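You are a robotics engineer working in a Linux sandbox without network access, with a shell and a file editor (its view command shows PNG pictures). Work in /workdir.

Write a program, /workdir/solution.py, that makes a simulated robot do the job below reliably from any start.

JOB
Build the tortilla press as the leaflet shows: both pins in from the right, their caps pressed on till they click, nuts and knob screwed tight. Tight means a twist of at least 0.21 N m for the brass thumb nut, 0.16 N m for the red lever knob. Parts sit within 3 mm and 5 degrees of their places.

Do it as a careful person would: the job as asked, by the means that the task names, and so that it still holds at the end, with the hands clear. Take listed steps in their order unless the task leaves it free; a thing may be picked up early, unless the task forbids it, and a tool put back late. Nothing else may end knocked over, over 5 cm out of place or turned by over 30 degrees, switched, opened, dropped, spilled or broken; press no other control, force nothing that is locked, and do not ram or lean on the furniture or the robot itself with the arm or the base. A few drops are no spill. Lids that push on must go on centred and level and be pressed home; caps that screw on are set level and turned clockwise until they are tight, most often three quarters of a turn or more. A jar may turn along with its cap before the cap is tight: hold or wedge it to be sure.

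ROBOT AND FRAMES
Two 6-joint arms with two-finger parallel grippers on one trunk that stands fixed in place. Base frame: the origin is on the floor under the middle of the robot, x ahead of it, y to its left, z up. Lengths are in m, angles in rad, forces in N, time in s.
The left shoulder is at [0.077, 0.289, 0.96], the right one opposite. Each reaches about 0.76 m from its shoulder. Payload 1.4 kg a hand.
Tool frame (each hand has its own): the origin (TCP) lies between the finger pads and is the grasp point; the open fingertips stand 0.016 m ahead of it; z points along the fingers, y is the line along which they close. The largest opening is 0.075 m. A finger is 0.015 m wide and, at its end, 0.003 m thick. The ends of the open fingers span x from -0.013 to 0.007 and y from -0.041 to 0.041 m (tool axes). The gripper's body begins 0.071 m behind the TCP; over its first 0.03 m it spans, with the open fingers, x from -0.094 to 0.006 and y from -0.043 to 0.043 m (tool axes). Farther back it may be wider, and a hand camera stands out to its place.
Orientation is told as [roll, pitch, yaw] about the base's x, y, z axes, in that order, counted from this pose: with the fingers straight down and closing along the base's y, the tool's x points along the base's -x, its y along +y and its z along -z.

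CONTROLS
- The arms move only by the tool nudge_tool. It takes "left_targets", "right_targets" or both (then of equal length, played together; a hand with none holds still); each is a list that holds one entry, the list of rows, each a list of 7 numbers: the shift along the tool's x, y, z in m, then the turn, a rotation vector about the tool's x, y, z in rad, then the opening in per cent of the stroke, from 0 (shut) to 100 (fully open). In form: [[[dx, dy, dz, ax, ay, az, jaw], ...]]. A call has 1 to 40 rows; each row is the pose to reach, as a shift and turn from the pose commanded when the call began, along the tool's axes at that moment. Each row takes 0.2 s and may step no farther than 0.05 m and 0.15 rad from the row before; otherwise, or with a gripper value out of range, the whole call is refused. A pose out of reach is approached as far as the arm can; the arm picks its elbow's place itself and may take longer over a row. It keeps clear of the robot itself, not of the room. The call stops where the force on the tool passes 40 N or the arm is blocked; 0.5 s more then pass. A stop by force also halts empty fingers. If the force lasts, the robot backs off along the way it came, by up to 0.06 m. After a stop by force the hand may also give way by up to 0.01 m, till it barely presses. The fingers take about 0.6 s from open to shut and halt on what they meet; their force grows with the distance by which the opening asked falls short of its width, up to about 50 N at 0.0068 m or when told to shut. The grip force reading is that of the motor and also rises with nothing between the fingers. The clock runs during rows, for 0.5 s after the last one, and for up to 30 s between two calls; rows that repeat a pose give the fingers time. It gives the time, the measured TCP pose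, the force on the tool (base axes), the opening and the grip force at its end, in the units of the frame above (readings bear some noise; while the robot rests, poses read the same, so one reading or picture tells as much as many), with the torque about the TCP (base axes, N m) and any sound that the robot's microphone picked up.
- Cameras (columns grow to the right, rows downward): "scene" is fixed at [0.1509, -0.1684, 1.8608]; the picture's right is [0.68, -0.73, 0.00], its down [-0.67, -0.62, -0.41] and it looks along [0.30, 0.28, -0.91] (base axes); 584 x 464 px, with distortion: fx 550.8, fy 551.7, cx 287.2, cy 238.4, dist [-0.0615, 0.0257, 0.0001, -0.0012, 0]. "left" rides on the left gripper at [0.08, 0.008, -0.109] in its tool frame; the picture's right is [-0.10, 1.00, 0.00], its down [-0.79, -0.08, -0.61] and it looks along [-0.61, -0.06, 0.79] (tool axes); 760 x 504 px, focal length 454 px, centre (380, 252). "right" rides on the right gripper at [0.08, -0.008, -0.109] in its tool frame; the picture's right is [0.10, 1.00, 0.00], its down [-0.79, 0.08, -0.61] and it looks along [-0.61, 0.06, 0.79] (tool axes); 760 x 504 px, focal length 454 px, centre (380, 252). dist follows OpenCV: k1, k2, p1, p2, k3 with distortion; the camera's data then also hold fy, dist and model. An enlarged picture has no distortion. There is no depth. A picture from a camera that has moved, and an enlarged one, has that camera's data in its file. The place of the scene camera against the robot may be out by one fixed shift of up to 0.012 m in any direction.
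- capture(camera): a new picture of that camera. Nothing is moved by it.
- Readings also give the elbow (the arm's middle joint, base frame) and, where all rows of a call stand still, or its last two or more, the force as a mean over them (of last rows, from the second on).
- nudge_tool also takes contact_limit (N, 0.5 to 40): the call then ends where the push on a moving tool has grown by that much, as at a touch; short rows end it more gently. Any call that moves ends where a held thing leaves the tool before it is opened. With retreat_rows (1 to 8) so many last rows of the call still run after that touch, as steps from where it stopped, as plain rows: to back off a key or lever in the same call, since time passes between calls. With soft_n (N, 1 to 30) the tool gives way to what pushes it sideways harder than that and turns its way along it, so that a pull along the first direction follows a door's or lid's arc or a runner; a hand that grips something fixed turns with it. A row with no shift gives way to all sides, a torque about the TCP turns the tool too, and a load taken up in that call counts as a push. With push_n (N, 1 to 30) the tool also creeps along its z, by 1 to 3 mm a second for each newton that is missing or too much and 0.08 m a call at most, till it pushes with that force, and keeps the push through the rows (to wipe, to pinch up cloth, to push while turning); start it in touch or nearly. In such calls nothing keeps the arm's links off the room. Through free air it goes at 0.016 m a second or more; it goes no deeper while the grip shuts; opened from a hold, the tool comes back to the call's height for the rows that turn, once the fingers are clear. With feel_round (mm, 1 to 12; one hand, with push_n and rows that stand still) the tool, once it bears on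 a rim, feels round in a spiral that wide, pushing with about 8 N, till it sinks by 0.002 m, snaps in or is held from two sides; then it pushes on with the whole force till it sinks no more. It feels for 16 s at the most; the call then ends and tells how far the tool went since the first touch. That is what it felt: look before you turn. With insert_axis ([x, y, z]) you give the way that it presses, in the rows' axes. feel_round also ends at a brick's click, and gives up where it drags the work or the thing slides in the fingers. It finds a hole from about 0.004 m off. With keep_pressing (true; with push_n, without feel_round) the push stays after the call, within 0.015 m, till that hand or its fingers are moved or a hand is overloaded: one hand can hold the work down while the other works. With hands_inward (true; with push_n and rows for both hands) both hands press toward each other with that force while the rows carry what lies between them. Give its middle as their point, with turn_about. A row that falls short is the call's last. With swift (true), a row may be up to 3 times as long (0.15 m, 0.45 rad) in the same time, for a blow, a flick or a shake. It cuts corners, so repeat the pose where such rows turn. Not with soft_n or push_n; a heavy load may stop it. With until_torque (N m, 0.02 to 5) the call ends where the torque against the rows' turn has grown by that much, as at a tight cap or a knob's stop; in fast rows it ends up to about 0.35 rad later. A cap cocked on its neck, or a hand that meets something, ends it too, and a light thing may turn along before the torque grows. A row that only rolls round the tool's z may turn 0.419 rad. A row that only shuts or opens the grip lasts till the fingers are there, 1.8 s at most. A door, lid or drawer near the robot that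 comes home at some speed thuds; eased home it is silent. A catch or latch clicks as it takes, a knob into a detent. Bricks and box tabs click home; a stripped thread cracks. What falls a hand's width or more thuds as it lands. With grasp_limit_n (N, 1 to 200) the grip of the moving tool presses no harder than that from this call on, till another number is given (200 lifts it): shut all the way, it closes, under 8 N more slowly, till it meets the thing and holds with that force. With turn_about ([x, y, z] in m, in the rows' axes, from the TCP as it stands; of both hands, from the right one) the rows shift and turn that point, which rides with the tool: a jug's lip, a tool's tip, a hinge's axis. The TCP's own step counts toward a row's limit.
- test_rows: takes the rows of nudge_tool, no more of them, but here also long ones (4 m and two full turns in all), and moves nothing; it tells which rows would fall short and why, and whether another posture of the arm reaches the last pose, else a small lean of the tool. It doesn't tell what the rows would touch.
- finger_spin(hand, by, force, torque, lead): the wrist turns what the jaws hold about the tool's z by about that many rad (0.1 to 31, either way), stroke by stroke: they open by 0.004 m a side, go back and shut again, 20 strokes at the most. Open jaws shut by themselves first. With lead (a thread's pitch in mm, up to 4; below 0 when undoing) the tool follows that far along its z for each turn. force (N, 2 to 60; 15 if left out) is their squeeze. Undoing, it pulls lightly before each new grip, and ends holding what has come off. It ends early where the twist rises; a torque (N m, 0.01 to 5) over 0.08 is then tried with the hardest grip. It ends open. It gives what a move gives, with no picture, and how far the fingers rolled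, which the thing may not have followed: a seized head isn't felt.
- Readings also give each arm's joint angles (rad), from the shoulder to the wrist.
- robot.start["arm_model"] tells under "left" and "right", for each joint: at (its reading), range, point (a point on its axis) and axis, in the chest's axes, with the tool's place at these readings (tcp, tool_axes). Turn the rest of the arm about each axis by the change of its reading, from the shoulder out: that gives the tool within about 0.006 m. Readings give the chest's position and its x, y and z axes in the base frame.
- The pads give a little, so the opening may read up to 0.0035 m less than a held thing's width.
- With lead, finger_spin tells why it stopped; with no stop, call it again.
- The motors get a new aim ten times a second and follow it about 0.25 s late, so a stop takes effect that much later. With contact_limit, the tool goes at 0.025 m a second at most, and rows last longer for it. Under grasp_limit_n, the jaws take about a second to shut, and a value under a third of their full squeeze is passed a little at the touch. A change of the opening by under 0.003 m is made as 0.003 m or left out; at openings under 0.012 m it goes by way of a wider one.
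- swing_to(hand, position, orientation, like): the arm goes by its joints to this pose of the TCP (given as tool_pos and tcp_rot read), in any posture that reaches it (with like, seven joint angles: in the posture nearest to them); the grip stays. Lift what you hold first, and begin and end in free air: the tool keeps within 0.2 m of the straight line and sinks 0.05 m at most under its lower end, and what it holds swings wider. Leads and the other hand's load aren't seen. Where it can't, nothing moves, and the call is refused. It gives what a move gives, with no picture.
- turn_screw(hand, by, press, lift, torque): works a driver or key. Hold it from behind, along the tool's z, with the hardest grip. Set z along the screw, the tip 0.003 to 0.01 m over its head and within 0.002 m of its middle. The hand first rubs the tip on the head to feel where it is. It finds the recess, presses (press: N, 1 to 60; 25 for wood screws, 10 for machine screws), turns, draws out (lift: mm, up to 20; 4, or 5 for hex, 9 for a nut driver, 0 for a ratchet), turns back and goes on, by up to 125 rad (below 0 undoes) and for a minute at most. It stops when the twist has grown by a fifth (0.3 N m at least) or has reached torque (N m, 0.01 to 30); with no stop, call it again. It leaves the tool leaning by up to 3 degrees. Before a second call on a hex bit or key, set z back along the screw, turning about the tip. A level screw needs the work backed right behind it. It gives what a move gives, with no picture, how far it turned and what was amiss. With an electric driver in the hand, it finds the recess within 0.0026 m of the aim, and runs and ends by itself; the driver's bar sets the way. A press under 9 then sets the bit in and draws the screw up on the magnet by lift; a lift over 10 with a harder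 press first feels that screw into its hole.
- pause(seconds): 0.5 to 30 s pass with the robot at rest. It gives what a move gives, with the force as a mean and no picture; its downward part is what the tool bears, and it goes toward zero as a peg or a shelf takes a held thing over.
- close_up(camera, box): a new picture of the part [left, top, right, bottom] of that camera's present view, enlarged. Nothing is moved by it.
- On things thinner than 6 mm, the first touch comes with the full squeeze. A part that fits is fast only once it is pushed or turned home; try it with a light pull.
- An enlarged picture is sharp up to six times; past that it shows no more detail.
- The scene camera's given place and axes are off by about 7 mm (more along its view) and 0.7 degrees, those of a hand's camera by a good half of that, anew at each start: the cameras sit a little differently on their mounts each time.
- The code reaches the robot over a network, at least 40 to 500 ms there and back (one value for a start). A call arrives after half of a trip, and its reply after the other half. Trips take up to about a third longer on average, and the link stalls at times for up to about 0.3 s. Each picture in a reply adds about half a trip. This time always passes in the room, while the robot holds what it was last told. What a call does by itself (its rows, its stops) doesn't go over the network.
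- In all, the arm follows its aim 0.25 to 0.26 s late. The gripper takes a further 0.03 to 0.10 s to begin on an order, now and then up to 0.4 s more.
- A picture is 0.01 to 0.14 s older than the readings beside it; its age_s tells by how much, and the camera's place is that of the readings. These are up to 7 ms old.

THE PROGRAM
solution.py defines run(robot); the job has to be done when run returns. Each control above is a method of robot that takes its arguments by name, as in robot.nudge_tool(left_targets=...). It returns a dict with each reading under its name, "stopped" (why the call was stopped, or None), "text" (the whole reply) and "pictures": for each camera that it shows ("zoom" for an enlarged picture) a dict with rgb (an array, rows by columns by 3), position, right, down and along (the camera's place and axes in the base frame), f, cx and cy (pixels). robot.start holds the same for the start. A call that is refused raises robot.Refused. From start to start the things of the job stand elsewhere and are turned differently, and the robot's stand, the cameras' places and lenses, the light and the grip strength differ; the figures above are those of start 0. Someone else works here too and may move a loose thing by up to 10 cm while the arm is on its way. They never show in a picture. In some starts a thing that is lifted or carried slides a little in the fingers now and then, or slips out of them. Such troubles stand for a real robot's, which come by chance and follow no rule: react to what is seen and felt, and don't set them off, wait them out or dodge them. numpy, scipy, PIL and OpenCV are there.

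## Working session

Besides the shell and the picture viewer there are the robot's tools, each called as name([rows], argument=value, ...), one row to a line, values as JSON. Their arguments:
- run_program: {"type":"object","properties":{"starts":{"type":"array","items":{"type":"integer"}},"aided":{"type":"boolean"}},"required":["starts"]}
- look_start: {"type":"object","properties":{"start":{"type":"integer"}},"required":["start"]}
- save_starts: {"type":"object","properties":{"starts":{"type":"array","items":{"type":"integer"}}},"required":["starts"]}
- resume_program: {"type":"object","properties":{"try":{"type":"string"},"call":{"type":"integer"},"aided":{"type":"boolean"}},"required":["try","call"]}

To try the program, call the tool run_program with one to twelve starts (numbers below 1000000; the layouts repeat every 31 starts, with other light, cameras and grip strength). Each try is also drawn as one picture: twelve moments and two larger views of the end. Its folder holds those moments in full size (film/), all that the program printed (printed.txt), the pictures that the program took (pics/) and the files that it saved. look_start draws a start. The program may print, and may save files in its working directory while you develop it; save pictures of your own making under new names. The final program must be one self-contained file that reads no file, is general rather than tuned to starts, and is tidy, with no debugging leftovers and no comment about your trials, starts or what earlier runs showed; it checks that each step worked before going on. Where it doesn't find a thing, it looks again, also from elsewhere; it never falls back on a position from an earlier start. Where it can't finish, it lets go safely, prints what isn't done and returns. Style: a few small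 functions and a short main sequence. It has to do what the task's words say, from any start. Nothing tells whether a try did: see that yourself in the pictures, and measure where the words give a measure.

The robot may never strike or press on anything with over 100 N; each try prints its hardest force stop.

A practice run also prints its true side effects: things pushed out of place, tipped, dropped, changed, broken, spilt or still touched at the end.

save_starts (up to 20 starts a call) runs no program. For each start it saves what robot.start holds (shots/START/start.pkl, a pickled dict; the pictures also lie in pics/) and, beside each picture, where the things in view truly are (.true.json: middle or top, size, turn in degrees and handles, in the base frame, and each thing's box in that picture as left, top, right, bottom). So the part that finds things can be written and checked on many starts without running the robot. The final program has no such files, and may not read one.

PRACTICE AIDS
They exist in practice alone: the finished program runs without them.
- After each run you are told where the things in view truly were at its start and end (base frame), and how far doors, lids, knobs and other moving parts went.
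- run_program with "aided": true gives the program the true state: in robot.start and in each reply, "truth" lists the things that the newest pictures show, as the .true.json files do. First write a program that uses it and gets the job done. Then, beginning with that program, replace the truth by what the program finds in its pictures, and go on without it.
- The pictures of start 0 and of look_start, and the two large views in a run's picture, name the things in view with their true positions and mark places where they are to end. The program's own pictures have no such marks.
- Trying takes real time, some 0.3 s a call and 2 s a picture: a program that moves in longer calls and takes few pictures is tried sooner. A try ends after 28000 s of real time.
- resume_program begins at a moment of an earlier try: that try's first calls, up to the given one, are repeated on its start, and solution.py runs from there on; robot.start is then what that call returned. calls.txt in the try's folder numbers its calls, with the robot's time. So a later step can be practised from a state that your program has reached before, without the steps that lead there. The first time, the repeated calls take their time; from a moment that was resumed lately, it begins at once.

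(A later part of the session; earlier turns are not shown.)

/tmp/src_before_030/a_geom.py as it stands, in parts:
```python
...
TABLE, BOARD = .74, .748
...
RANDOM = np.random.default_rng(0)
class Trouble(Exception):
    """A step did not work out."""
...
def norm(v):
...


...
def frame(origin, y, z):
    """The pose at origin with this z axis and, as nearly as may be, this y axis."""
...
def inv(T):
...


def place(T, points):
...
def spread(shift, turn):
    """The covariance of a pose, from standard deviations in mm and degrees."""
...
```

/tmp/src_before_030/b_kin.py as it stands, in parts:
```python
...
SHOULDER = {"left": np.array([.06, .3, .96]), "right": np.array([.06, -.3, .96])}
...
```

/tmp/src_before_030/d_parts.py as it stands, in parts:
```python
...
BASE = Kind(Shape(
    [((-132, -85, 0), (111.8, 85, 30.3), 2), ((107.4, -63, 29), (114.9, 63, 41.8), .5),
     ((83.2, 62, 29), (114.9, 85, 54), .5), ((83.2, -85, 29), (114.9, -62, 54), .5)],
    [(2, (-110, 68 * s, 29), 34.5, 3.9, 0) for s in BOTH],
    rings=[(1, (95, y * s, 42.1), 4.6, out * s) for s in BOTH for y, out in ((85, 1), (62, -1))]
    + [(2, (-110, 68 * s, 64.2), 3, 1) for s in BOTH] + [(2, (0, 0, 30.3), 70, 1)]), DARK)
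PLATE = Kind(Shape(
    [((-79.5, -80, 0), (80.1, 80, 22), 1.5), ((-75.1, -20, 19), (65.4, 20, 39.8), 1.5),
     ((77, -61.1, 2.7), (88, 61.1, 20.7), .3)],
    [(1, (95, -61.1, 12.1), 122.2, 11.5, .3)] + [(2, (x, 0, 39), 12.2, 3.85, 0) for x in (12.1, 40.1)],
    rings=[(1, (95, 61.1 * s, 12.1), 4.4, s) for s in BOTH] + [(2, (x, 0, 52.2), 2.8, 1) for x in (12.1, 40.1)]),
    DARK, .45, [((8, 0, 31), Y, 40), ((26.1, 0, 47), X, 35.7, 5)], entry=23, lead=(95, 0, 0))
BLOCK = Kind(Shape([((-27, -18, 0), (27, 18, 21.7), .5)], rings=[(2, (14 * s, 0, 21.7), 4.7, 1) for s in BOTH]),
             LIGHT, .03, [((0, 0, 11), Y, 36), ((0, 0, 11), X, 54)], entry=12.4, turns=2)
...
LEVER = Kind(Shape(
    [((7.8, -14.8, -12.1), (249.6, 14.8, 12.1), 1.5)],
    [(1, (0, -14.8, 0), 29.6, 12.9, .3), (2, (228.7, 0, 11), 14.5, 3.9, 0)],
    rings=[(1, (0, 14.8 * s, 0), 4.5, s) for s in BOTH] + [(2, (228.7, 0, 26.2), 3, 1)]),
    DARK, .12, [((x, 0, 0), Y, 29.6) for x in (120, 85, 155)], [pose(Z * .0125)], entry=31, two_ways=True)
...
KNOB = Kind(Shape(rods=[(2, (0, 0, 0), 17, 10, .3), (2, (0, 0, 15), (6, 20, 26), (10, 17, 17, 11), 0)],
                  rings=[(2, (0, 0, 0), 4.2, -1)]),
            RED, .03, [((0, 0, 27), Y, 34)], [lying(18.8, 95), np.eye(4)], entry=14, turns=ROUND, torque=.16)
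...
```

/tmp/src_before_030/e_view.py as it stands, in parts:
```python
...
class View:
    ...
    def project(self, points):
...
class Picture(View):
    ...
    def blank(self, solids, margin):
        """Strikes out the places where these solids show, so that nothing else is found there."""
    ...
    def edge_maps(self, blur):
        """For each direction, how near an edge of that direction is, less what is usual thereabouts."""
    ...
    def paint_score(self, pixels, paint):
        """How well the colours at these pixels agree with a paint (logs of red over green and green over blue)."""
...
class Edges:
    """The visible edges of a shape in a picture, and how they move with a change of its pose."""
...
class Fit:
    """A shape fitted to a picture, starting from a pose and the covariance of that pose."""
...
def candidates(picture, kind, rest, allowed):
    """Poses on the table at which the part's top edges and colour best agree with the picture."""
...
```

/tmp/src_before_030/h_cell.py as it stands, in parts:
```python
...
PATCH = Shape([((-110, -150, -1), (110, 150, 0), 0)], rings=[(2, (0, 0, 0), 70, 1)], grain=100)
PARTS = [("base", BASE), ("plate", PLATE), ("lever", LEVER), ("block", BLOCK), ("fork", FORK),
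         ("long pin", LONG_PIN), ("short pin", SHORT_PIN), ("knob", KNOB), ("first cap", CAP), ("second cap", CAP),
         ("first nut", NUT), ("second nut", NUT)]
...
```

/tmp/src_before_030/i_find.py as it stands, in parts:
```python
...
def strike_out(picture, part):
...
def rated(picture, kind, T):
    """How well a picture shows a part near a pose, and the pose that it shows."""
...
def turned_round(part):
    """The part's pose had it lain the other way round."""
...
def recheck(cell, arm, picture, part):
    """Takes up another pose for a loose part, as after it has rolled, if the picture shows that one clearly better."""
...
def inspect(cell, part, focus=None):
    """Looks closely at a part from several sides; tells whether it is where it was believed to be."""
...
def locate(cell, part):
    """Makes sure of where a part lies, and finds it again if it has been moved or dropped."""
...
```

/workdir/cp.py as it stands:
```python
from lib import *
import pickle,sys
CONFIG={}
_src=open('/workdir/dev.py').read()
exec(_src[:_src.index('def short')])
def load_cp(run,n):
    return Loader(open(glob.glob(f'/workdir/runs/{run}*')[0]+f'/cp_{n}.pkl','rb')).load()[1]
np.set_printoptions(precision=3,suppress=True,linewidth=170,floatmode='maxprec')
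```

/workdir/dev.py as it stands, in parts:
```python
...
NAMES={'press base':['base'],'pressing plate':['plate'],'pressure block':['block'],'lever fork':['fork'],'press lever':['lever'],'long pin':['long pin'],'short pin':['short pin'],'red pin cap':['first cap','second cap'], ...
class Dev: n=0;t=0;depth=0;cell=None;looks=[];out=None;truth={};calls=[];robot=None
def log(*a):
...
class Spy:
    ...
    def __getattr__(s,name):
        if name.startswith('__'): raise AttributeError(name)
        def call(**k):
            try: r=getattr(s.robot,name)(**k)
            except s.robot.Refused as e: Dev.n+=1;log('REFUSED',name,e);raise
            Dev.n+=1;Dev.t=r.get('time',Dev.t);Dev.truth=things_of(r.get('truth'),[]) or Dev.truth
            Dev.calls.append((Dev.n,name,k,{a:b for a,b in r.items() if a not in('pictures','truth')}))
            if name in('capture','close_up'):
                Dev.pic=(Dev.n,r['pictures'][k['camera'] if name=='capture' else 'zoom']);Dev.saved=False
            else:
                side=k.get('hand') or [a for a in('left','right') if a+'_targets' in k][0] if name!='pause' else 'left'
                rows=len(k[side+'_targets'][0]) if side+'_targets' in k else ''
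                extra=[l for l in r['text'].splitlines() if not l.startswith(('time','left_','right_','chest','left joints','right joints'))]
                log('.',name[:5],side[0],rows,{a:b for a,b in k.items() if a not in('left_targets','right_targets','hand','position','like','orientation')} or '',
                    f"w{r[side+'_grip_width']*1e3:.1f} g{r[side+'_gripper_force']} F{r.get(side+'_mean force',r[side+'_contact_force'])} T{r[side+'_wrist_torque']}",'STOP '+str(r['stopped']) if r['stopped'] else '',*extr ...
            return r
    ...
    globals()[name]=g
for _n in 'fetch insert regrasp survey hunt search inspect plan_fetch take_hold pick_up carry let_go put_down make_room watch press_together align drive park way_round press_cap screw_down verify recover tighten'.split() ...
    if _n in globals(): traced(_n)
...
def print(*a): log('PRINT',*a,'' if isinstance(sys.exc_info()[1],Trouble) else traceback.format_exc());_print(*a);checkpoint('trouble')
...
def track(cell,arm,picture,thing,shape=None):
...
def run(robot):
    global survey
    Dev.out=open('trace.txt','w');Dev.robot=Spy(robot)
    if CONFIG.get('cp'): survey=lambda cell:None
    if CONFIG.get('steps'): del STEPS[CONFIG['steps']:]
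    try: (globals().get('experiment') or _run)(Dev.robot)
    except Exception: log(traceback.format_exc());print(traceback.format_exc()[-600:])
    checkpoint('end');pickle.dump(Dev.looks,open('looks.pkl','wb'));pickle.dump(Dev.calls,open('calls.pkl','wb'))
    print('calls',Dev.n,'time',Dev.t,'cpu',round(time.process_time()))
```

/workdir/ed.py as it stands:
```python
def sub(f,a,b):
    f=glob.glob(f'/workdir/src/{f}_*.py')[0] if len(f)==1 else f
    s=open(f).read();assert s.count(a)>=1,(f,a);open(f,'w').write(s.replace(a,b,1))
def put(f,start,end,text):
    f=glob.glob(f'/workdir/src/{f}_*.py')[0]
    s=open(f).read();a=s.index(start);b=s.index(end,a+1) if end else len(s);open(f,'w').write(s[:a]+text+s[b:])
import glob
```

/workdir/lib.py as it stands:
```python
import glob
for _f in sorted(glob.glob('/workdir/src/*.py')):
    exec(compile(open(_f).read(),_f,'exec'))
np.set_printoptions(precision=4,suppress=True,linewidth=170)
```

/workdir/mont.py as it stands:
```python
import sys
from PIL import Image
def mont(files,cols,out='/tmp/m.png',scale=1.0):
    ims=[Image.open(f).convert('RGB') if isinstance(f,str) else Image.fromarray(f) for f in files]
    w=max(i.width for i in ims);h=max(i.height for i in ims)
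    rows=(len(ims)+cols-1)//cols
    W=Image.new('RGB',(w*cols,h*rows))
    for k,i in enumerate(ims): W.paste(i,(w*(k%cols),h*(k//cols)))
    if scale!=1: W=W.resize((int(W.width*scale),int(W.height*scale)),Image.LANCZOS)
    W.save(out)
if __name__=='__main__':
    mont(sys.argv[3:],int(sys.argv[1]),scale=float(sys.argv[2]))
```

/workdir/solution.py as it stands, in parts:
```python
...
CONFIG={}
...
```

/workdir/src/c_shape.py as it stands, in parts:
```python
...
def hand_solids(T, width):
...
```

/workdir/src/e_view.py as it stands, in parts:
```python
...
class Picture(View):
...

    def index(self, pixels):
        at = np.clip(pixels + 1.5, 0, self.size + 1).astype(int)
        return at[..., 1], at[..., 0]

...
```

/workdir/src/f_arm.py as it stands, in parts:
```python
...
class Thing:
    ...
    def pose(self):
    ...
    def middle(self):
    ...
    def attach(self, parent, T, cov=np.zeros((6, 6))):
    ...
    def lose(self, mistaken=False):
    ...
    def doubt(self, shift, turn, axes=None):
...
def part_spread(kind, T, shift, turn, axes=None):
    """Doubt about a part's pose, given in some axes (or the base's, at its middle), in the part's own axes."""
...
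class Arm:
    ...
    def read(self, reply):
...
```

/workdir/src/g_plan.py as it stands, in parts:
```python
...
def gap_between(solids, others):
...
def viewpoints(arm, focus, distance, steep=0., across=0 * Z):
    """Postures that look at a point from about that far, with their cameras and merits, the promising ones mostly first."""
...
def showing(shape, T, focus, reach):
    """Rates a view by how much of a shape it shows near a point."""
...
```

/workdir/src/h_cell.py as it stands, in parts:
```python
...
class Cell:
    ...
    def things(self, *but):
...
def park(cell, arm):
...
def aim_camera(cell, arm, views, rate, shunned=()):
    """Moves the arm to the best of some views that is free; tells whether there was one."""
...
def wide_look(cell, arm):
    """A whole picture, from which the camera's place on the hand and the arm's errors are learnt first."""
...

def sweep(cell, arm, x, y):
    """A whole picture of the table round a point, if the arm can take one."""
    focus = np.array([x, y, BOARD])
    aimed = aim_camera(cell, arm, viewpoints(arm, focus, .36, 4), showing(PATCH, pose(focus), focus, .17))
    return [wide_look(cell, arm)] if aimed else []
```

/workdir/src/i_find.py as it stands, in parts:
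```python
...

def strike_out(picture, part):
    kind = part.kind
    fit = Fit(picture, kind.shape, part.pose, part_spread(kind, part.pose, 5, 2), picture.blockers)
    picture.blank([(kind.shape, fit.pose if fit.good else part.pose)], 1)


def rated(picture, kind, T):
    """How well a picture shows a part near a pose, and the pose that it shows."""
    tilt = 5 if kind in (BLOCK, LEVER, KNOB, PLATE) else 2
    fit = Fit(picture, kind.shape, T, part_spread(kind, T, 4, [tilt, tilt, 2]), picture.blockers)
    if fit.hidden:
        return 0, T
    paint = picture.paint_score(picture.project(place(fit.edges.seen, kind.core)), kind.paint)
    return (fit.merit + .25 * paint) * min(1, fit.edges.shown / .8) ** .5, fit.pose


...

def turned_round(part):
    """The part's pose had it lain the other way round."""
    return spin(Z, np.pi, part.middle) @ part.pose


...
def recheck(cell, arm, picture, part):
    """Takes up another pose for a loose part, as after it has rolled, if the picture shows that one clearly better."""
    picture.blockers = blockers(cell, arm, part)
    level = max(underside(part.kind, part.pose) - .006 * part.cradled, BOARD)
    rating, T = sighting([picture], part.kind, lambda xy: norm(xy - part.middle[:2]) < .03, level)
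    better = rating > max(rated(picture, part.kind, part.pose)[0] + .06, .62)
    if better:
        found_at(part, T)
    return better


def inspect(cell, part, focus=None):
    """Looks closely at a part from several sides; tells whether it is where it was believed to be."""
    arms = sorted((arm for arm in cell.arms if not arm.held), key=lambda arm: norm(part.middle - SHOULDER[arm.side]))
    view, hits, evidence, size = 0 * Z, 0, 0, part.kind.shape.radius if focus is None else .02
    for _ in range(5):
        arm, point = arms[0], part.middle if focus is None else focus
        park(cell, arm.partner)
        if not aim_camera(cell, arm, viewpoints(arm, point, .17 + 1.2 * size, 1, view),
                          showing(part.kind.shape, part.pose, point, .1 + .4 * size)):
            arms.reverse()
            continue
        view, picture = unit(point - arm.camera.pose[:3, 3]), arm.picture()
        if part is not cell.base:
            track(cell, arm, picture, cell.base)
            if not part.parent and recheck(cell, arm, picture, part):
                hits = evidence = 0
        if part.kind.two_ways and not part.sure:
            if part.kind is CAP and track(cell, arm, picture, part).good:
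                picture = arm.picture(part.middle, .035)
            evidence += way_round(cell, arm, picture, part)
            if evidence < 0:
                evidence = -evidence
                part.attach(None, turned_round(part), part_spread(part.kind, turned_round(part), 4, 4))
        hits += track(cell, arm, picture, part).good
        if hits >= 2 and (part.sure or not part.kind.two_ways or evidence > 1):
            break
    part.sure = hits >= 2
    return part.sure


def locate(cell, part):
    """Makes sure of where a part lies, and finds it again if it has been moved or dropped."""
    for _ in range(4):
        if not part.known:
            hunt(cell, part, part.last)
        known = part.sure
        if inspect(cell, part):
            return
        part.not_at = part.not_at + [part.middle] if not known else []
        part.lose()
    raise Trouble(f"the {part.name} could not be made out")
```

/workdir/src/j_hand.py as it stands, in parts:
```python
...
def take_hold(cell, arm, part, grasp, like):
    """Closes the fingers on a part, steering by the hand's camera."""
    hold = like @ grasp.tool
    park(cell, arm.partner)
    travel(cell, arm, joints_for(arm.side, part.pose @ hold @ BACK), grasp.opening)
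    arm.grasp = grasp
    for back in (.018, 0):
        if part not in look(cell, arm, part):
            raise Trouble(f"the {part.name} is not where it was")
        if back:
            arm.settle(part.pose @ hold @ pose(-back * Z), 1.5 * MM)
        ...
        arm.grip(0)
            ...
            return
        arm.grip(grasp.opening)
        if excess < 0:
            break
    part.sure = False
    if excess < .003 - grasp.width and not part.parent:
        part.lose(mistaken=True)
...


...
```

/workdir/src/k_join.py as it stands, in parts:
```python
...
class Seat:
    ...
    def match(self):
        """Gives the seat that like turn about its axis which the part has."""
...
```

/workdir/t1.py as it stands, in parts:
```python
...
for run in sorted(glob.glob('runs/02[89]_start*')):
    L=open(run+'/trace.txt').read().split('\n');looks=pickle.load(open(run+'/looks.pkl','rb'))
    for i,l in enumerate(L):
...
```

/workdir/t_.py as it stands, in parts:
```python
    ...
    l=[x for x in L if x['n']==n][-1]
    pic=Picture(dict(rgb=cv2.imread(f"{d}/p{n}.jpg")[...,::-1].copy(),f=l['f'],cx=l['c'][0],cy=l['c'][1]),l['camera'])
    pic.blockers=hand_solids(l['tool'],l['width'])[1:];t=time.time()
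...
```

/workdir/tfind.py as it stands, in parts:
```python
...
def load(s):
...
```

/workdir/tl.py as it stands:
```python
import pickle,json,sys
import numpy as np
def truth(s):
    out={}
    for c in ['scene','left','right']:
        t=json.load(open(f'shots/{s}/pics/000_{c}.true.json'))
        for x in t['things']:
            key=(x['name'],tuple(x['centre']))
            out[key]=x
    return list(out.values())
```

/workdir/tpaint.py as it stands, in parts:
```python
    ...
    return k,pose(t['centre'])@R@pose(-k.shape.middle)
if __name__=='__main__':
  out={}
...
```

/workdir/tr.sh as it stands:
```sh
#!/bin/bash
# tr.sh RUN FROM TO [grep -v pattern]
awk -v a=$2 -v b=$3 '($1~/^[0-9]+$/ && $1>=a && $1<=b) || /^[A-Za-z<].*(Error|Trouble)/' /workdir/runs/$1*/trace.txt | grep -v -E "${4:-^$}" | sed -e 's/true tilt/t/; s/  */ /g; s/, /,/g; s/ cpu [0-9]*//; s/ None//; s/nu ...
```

View /tmp/m.png

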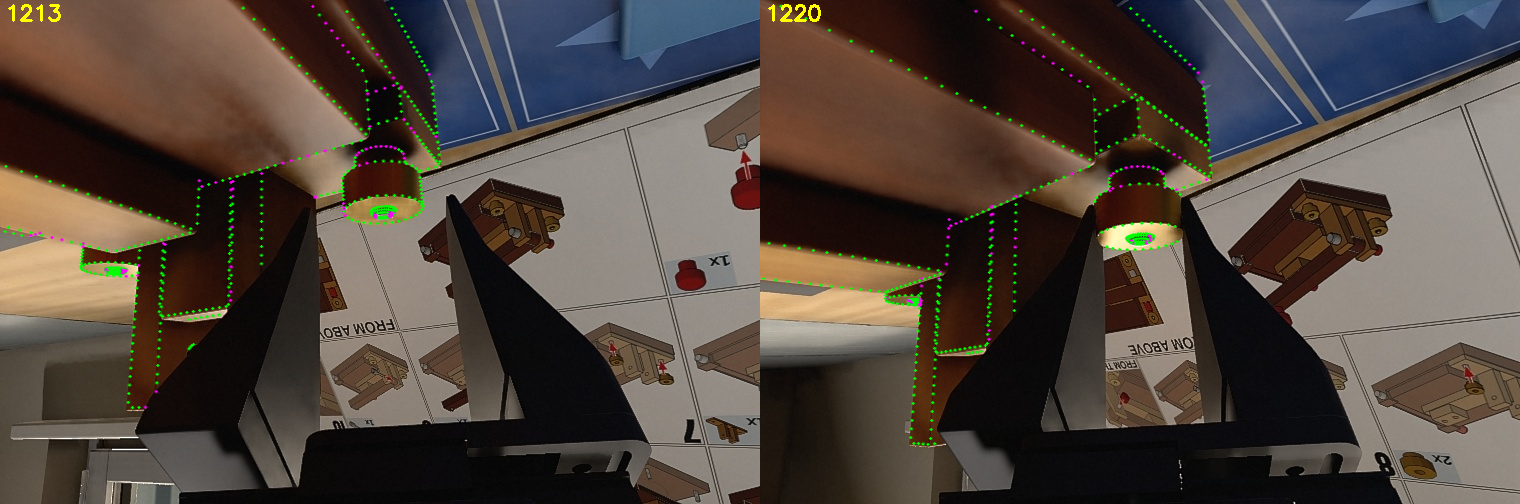

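```bash
cd /workdir && W=170 ./tr.sh 029_start44 205 226 'park|see . (base|plate|long)' | head -70; python show.py 029_start44 414 418r 424r 432r
```

```text
 205 515.4 . l 2 w74.8 g0.0 F[-0.7,-0.2,0.8] T[0.0,0.0,0.02] 
 206 516.5 . l 2 w74.8 g0.0 F[0.3,-0.1,0.3] T[0.05,0.02,0.02] 
 206 516.5 settled 1.2
 207 518.0 . l 4 w59.6 g52.0 F[-0.36,-0.18,0.61] T[0.02,0.0,0.04] 
 208 519.5 . l 4 w59.6 g52.0 F[-0.2,1.2,-2.2] T[-0.01,-0.02,-0.04] 
 209 521.0 . l 4 w59.6 g52.3 F[-0.6,-0.1,-1.4] T[-0.01,-0.03,0.0] 
 209 521.0 < fetch station(left)
 209 521.0 > put_down station(left)
 209 521.0 > carry station(left)
 210 521.0 see l fork n350 sh0.77 m0.72 [-0.5 0.0 0.2] [ 0.0 0.1 -0.1] err[-3.2 1.8 1.4] t 0 yaw -92.0
 211 524.5 . l 11 w59.6 g51.2 F[1.18,-0.29,-1.09] T[-0.03,0.05,0.05] 
 211 524.5 < carry
 212 524.5 see l fork n352 sh0.76 m0.71 [0.0 0.1 0.1] [ 0.0 -0.1 -0.0] err[-3.0 2.4 1.8] t 0 yaw -123.0
 213 526.4 . l 3 w59.6 g51.8 F[1.0,-0.8,-0.2] T[-0.03,0.0,0.0] 
 213 526.4 settled 1.1
 214 527.8 . l 3 w59.6 g52.2 F[0.2,0.6,-0.2] T[-0.02,0.01,0.03] 
 215 528.9 . l 2 w59.6 g52.4 F[-0.2,-0.8,-1.2] T[0.02,0.06,-0.01] 
 216 530.3 . l 3 w59.6 g52.4 F[0.7,0.0,-0.5] T[-0.04,0.01,0.01] 
 217 531.4 . l 2 w59.6 g51.6 F[-0.3,-1.1,-0.6] T[0.01,0.07,-0.03] 
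 218 532.5 . l 2 w59.6 g52.4 F[-0.5,0.0,-0.7] T[0.01,0.02,-0.01] 
 218 532.5 > let_go left
 219 533.6 . l 2 w59.6 g51.8 F[-1.1,0.3,-1.8] T[-0.05,-0.05,0.04] 
 220 535.1 . l 4 w74.8 g0.3 F[0.76,-0.18,-0.08] T[-0.03,-0.01,0.01] 
 221 536.8 . l 5 w74.8 g0.1 F[0.7,-0.4,-0.1] T[0.01,0.0,0.01] 
 221 536.8 < make_room
 221 536.8 > locate first cap
 221 536.8 > inspect first cap
 222 542.2 . l 23 w74.8 g0.0 F[-0.04,-0.25,-0.05] T[0.02,-0.01,0.03] 
 223 551.1 . r 38 w34.9 g0.1 F[-0.73,-0.75,0.34] T[-0.04,0.0,0.01] 
 224 551.1 > recheck right first cap
 224 551.1 < recheck False
 224 551.1 see r first cap n104 sh0.76 m0.70 [0.6 0.8 0.2] [-0.1 0.0 0.0] err[-2.7 1.9 1.4] t 90 yaw -177.0
 225 560.7 . r 34 w34.9 g0.0 F[-0.03,0.17,0.41] T[0.01,0.02,0.0] 
 226 560.7 > recheck right first cap
 226 560.7 < recheck False
 226 560.7 see r first cap n63 sh0.77 m0.64 [-0.6 -0.5 -1.2] [-0.0 0.2 0.0] err[-2.8 1.7 1.7] t 90 yaw -177.0
 226 560.7 < inspect True
 226 560.7 < locate
 226 560.7 > make_room first cap [,,]
 226 560.7 > plan_fetch first cap [station(left)]
 226 560.7 < plan_fetch [[[station(right),station(right)],],[[station(left),station(left)],]]
 226 560.7 < make_room [[[station(right),station(right)],],[[station(left),station(left)],]]
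 226 560.7 > pick_up first cap station(right)
 226 560.7 > take_hold right first cap
```

View /tmp/m.png

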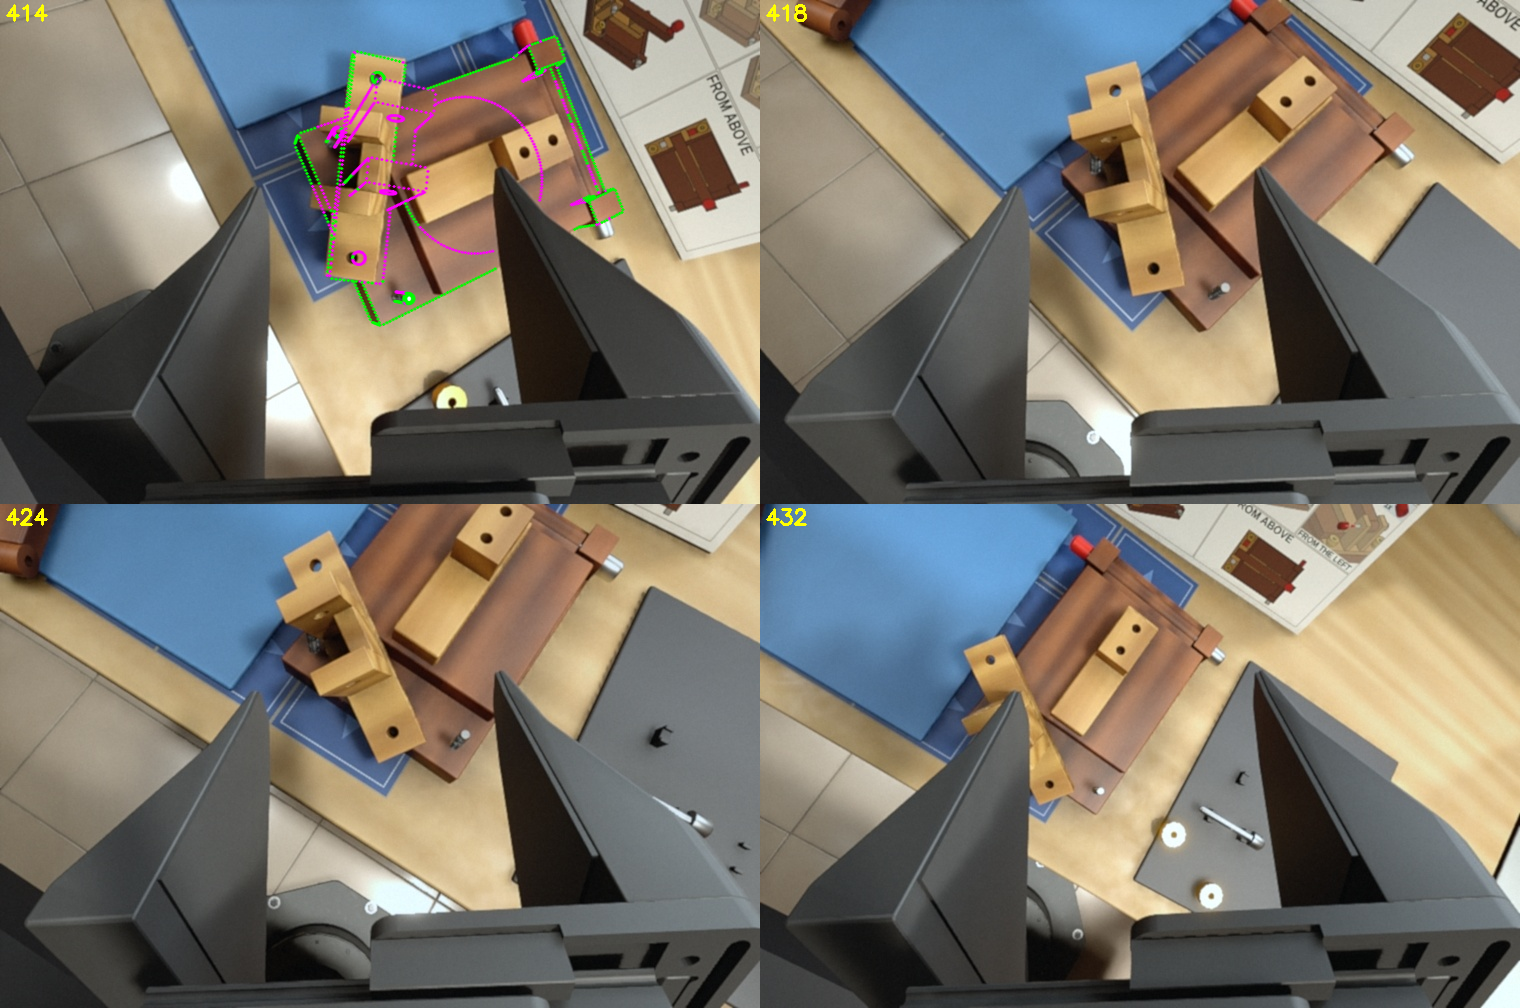

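```bash
cd /workdir && cat > e3.py <<'EOF'
from ed import *
sub('j',"    part.sure = False\n    if excess","    if excess")
sub('e',"    def index(self, pixels):",'''    def explain(self, solids):
        """Wipes the edges of these solids off the edge maps, so that what lies on them stands out."""
        self.edge_maps(2)
        self.blockers += solids
        rest = np.ones(self.size[::-1], np.uint8)
        for shape, T in solids:
            edges = Edges(self, shape, T, [solid for solid in self.blockers if solid[1] is not T])
            cv2.polylines(rest, np.int32(edges.pixels[:, None] + edges.tangents[:, None] * [[-3], [3]] + .5), False, 0, 4)
        self.maps, self.ridges = {0: [m * rest for m in self.maps[0]]}, self.ridges[rest[tuple(self.ridges.T)] > 0]

    def index(self, pixels):''')
put('h',"def sweep(",None,'''def sweep(cell, arm, x, y):
    """A whole picture of the table round a point, if the arm can take one."""
    focus = np.array([x, y, BOARD])
    with suppress(Trouble):
        park(cell, arm.partner)
        if aim_camera(cell, arm, viewpoints(arm, focus, .36, 4), showing(PATCH, pose(focus), focus, .17)):
            return [wide_look(cell, arm)]
    return []
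''')
put('i',"def rated(","def turned_round(",'''def rated(picture, part, T):
    """How well a picture shows a part near a pose, and the pose that it shows."""
    kind = part.kind
    for tilt in (10, 4) if part.strayed else (5,) if kind in (BLOCK, LEVER, KNOB, PLATE) else (2,):
        fit = Fit(picture, kind.shape, T, part_spread(kind, T, 4, [tilt, tilt, 2]), picture.blockers)
        T = fit.pose
    if fit.hidden:
        return 0, T
    paint = picture.paint_score(picture.project(place(fit.edges.seen, kind.core)), kind.paint)
    return (fit.merit + .25 * paint) * min(1, fit.edges.shown / .8) ** .5, T


def sighting(pictures, part, allowed, levels=(BOARD,)):
    """The rating and pose of the best match for a part that rests on one of some levels."""
    return max((rated(picture, part, T) for picture, rest, level in product(pictures, part.rests, levels)
                for T in candidates(picture, part.kind, pose((level - .002) * Z) @ rest, allowed)),
               key=lambda match: match[0], default=(0, None))


def found_at(part, T):
    part.attach(None, T, part_spread(part.kind, T, 7, [5, 5, 4]))
    part.sure = False


def zone(part, middle, reach):
    """Tells which points lie within reach of a middle, other than those where the part was seen by mistake."""
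    return lambda xy: np.all([(abs(xy - middle[:2]) < reach).all(1)] + [norm(xy - wrong[:2]) > .025 for wrong in part.not_at], axis=0)


def search(cell, pictures, parts):
    """Looks for parts on the table, the largest first, and tells whether it found them all."""
    for picture, part in product(pictures, cell.parts.values()):
        if part.known:
            strike_out(picture, part)
    for part in parts:
        rating, T = sighting(pictures, part, zone(part, cell.origin - .07 * X, [.26, .62]))
        if rating > .62:
            found_at(part, T)
            for picture in pictures:
                strike_out(picture, part)
    return all(part.known for part in parts)


def search_press(cell, pictures, part):
    """Looks for a part that has fallen on the press or against it."""
    levels = [TABLE + level for name, level in LEVELS.items() if cell.parts[name] in cell.built]
    for picture in pictures:
        picture.explain(cell.things())
    rating, T = sighting(pictures, part, zone(part, cell.origin, .17), [BOARD, *levels])
    if rating > .68 and gap_between([(part.kind.shape, T)], cell.things()) > -.006:
        found_at(part, T)
    return part.known


def hunt(cell, part, near):
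    """Looks for a part round a point, then on the press and all over the table, with either hand."""
    grid = [cell.origin[:2] + offset for offset in product((-.12, .05), np.arange(-.45, .5, .15))]
    for count, spot in enumerate([near[:2], near[:2]] + sorted(grid, key=lambda spot: norm(spot - near[:2]))):
        spot = spot + RANDOM.uniform(-.03, .03, 2)
        arm = min(cell.arms, key=lambda arm: norm(spot - SHOULDER[arm.side][:2]) + 9 * bool(arm.held))
        if search(cell, sweep(cell, arm, *spot), [part]):
            return
        if part.strayed and cell.base.known and count % 3 == 1 and search_press(cell, sweep(cell, arm, *cell.origin[:2]), part):
            return
    part.not_at = []
    raise Trouble(f"the {part.name} was not found")


def survey(cell):
    """Finds the base, then the parts to its left and right."""
    parts = list(cell.parts.values())
    hunt(cell, cell.base, cell.origin)
    T = frame([*cell.base.pose[:2, 3], TABLE], cell.base.pose[:3, 1], Z)
    cell.base.attach(None, T, part_spread(BASE, T, [15, 15, .3], [.4, .4, 3]))
    cell.origin, cell.base.sure = np.r_[cell.base.middle[:2], TABLE], True
    for arm, side, wanted in zip(cell.arms, (1, -1), (parts[1:4], parts[4:])):
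        offsets = [(0, 0), (-.1, .25), (.06, .27)] + [(0, .38)] * (side > 0)
        pictures = [picture for x, y in offsets for picture in sweep(cell, arm, *cell.origin[:2] + [x, side * y])]
        search(cell, pictures, wanted)
        for part in wanted:
            part.last = cell.origin + side * .27 * Y
    for part in parts:
        if not part.known:
            with suppress(Trouble):
                hunt(cell, part, part.last)
    cell.floor = BOARD


''')
sub('i',"def strike_out(",'LEVELS = {"base": .035, "plate": .054, "block": .072, "lever": .118}\n\n\ndef strike_out(')
sub('i',"    rating, T = sighting([picture], part.kind, lambda xy: norm(xy - part.middle[:2]) < .03, level)\n    better = rating > max(rated(picture, part.kind, part.pose)[0] + .06, .62)",
        "    rating, T = sighting([picture], part, lambda xy: norm(xy - part.middle[:2]) < .03, [level])\n    better = rating > max(rated(picture, part, part.pose)[0] + .06, .62)")
sub('i','''        if part is not cell.base:
            track(cell, arm, picture, cell.base)
            if not part.parent and recheck(cell, arm, picture, part):
                hits = evidence = 0
        if part.kind.two_ways and not part.sure:
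''','''        for other in dict.fromkeys([cell.base, part.parent or cell.base]) if part is not cell.base else ():
            track(cell, arm, picture, other)
        if not part.parent and part is not cell.base and recheck(cell, arm, picture, part):
            hits = evidence = 0
        unsure = part.kind.two_ways and not part.sure and not part.parent
        if unsure:
''')
sub('i',"if hits >= 2 and (part.sure or not part.kind.two_ways or evidence > 1):","if hits >= 2 and (not unsure or evidence > 1):")
put('i',"def locate(",None,'''def locate(cell, part):
    """Makes sure of where a part lies, and finds it again if it has been pushed, moved or dropped."""
    trusted = part.sure
    for attempt in range(5):
        if not part.known:
            hunt(cell, part, part.last)
        if inspect(cell, part):
            return
        if part is cell.base and attempt < 2:
            part.doubt([25, 25, .3], [.3, .3, 5])
        elif part.parent and not attempt:
            part.doubt(4, 6)
        else:
            part.lose(mistaken=not trusted)
            trusted = False
    raise Trouble(f"the {part.name} could not be made out")
''')
sub('dev.py',"        def call(**k):\n","        def call(**k):\n            if Dev.t>CONFIG.get('cap',5200): raise KeyboardInterrupt\n")
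sub('dev.py',"    except Exception: log(traceback","    except (Exception,KeyboardInterrupt): log(traceback")
sub('dev.py',"hunt search inspect","hunt search search_press snap inspect")
EOF
python e3.py && python -c "import lib" && sed -n 1,30p tfind2.py; python - <<'EOF'
import json,pickle
print(json.load(open('/workdir/runs/029_start44/pics/526_left.json')).keys())
print(open('/workdir/runs/029_start44/calls.txt').read().splitlines()[420:428])
EOF
```

```text
import pickle,glob,numpy as np
np.set_printoptions(precision=2,suppress=True,linewidth=200)
R={int(f[10:-4]):pickle.load(open(f,'rb')) for f in glob.glob('/tmp/find_*.pkl') if f[10:-4].isdigit()}
def sc(f): return (f[3]+.25*f[2])*min(1,f[1]/.8)**.5
for name in R[0]:
    hit=n=0;T=[];G=[];B=[]
    for s in sorted(R):
        g=b=0
        for vis,t,fits in R[s][name]:
            T.append(t)
            if vis>.75: n+=1;hit+=any(f[4]<.011 for f in fits)
            for f in fits:
                if f[4]<.011: g=max(g,sc(f))
                else: b=max(b,sc(f))
        G.append(g);B.append(b)
    print(name,hit,n,'t',np.mean(T).round(2));print('   ',np.array(G));print('   ',np.array(B))
dict_keys(['position', 'right', 'down', 'along', 'f', 'cx', 'cy', 'age_s'])
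['421 965.7 s nudge_tool', '422 965.9 s capture', '423 970.0 s nudge_tool', '424 970.2 s capture', '425 973.8 s nudge_tool', '426 974.0 s capture', '427 977.6 s nudge_tool', '428 977.8 s capture']
```

```bash
cd /workdir && python - <<'EOF'
from ed import *
sub('i',"hunt(cell, cell.base, cell.origin)","hunt(cell, cell.base, cell.origin + .05 * X)")
sub('i',"zone(part, cell.origin - .07 * X, [.26, .62])","zone(part, cell.origin - .03 * X, [.22, .62])")
EOF
cat > tpress.py <<'EOF'
"""tpress.py RUN part n... : search for a part in the whole pictures of these calls, as if it were lost"""
from cp import *
import time
def setup(run,n,name):
    d=glob.glob(f'/workdir/runs/{run}*')[0]
    if d not in CACHE: CACHE[d]=pickle.load(open(d+'/looks.pkl','rb'))
    l=[l for l in CACHE[d] if l['n']==n][-1]
    class R: start=pickle.load(open('/workdir/shots/0/start.pkl','rb'))
    cell=Cell(R);cell.built=[]
    for k,T in l['all'].items():
        if k!=name:
            cell.parts[k].attach(None,T,spread(1,1))
            if k=='base' or norm(place(inv(l['all']['base']),cell.parts[k].middle)[:2])<.14: cell.built.append(cell.parts[k])
    cell.origin=np.r_[cell.base.middle[:2],TABLE]
    pic=Picture(dict(rgb=cv2.imread(f'{d}/p{n}.jpg')[...,::-1].copy(),f=l['f'],cx=l['c'][0],cy=l['c'][1]),l['camera'])
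    pic.blank(hand_solids(l['tool'],l['width'])[1:],20)
    part=cell.parts[name];part.strayed=True
    ts=[t for t in l['truth'] if name in NAMES.get(t['name'],())]
    return cell,pic,part,ts
CACHE={}
_s=sighting
def sighting(*a):
    global LAST
    LAST=_s(*a);return LAST
def test(run,name,n,how):
    cell,pic,part,ts=setup(run,n,name);t0=time.process_time()
    ok=search_press(cell,[pic],part) if how=='press' else search(cell,[pic],[part])
    r,T=LAST
    if T is None: print(run,n,name,'none');return
    m=place(T,part.kind.shape.middle);e=min([(norm(m-t['centre']),t['tilt']) for t in ts] or [(9,0)])
    print(run,n,name,how,ok,f'r{r:.2f} err{e[0]*1e3:.0f} tilt {np.degrees(np.arccos(T[2,2])):.0f}/{e[1]} gap{gap_between([(part.kind.shape,T)],cell.things(part))*1e3:.0f} cpu{time.process_time()-t0:.0f}',flush=True)
if __name__=='__main__':
    import lib
    for n in sys.argv[4:]: test(sys.argv[1],sys.argv[2].replace('_',' '),int(n),sys.argv[3])
EOF
export OMP_NUM_THREADS=1; python tpress.py 029_start44 fork press 424 426 428 430 432 434; grep -B3 "> search" runs/029_start39/trace.txt | grep "see . base" | awk '{print $1}' | sed -n '4,16p' | tr '\n' ' '
python - <<'EOF'
from tpaint import *
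for s in range(16):
    T=truth(s);b=[t for t in T if t['name']=='press base'][0]['centre']
    xs=[(round(t['centre'][0]-b[0],2)) for t in T if t['name'] in ('pressing plate','pressure block','lever fork','press lever','long pin','short pin','red pin cap','brass thumb nut','red lever knob')]
    print(s,min(xs),max(xs),end='; ')
EOF
```

```text
63 437 439 441 444 446 448 450 454 456 458 460 465 0 -0.14 0.12; 1 -0.17 0.1; 2 -0.13 0.11; 3 -0.16 0.1; 4 -0.14 0.14; 5 -0.12 0.14; 6 -0.14 0.12; 7 -0.15 0.11; 8 -0.19 0.09; 9 -0.17 0.08; 10 -0.14 0.09; 11 -0.16 0.09; 12 -0.14 0.1; 13 -0.14 0.1; 14 -0.16 0.09; 15 -0.13 0.15; Traceback (most recent call last):
  File "/workdir/tpress.py", line 34, in <module>
    for n in sys.argv[4:]: test(sys.argv[1],sys.argv[2].replace('_',' '),int(n),sys.argv[3])
                           ~~~~^^^^^^^^^^^^^^^^^^^^^^^^^^^^^^^^^^^^^^^^^^^^^^^^^^^^^^^^^^^^^
  File "/workdir/tpress.py", line 28, in test
    r,T=LAST
        ^^^^
NameError: name 'LAST' is not defined
```

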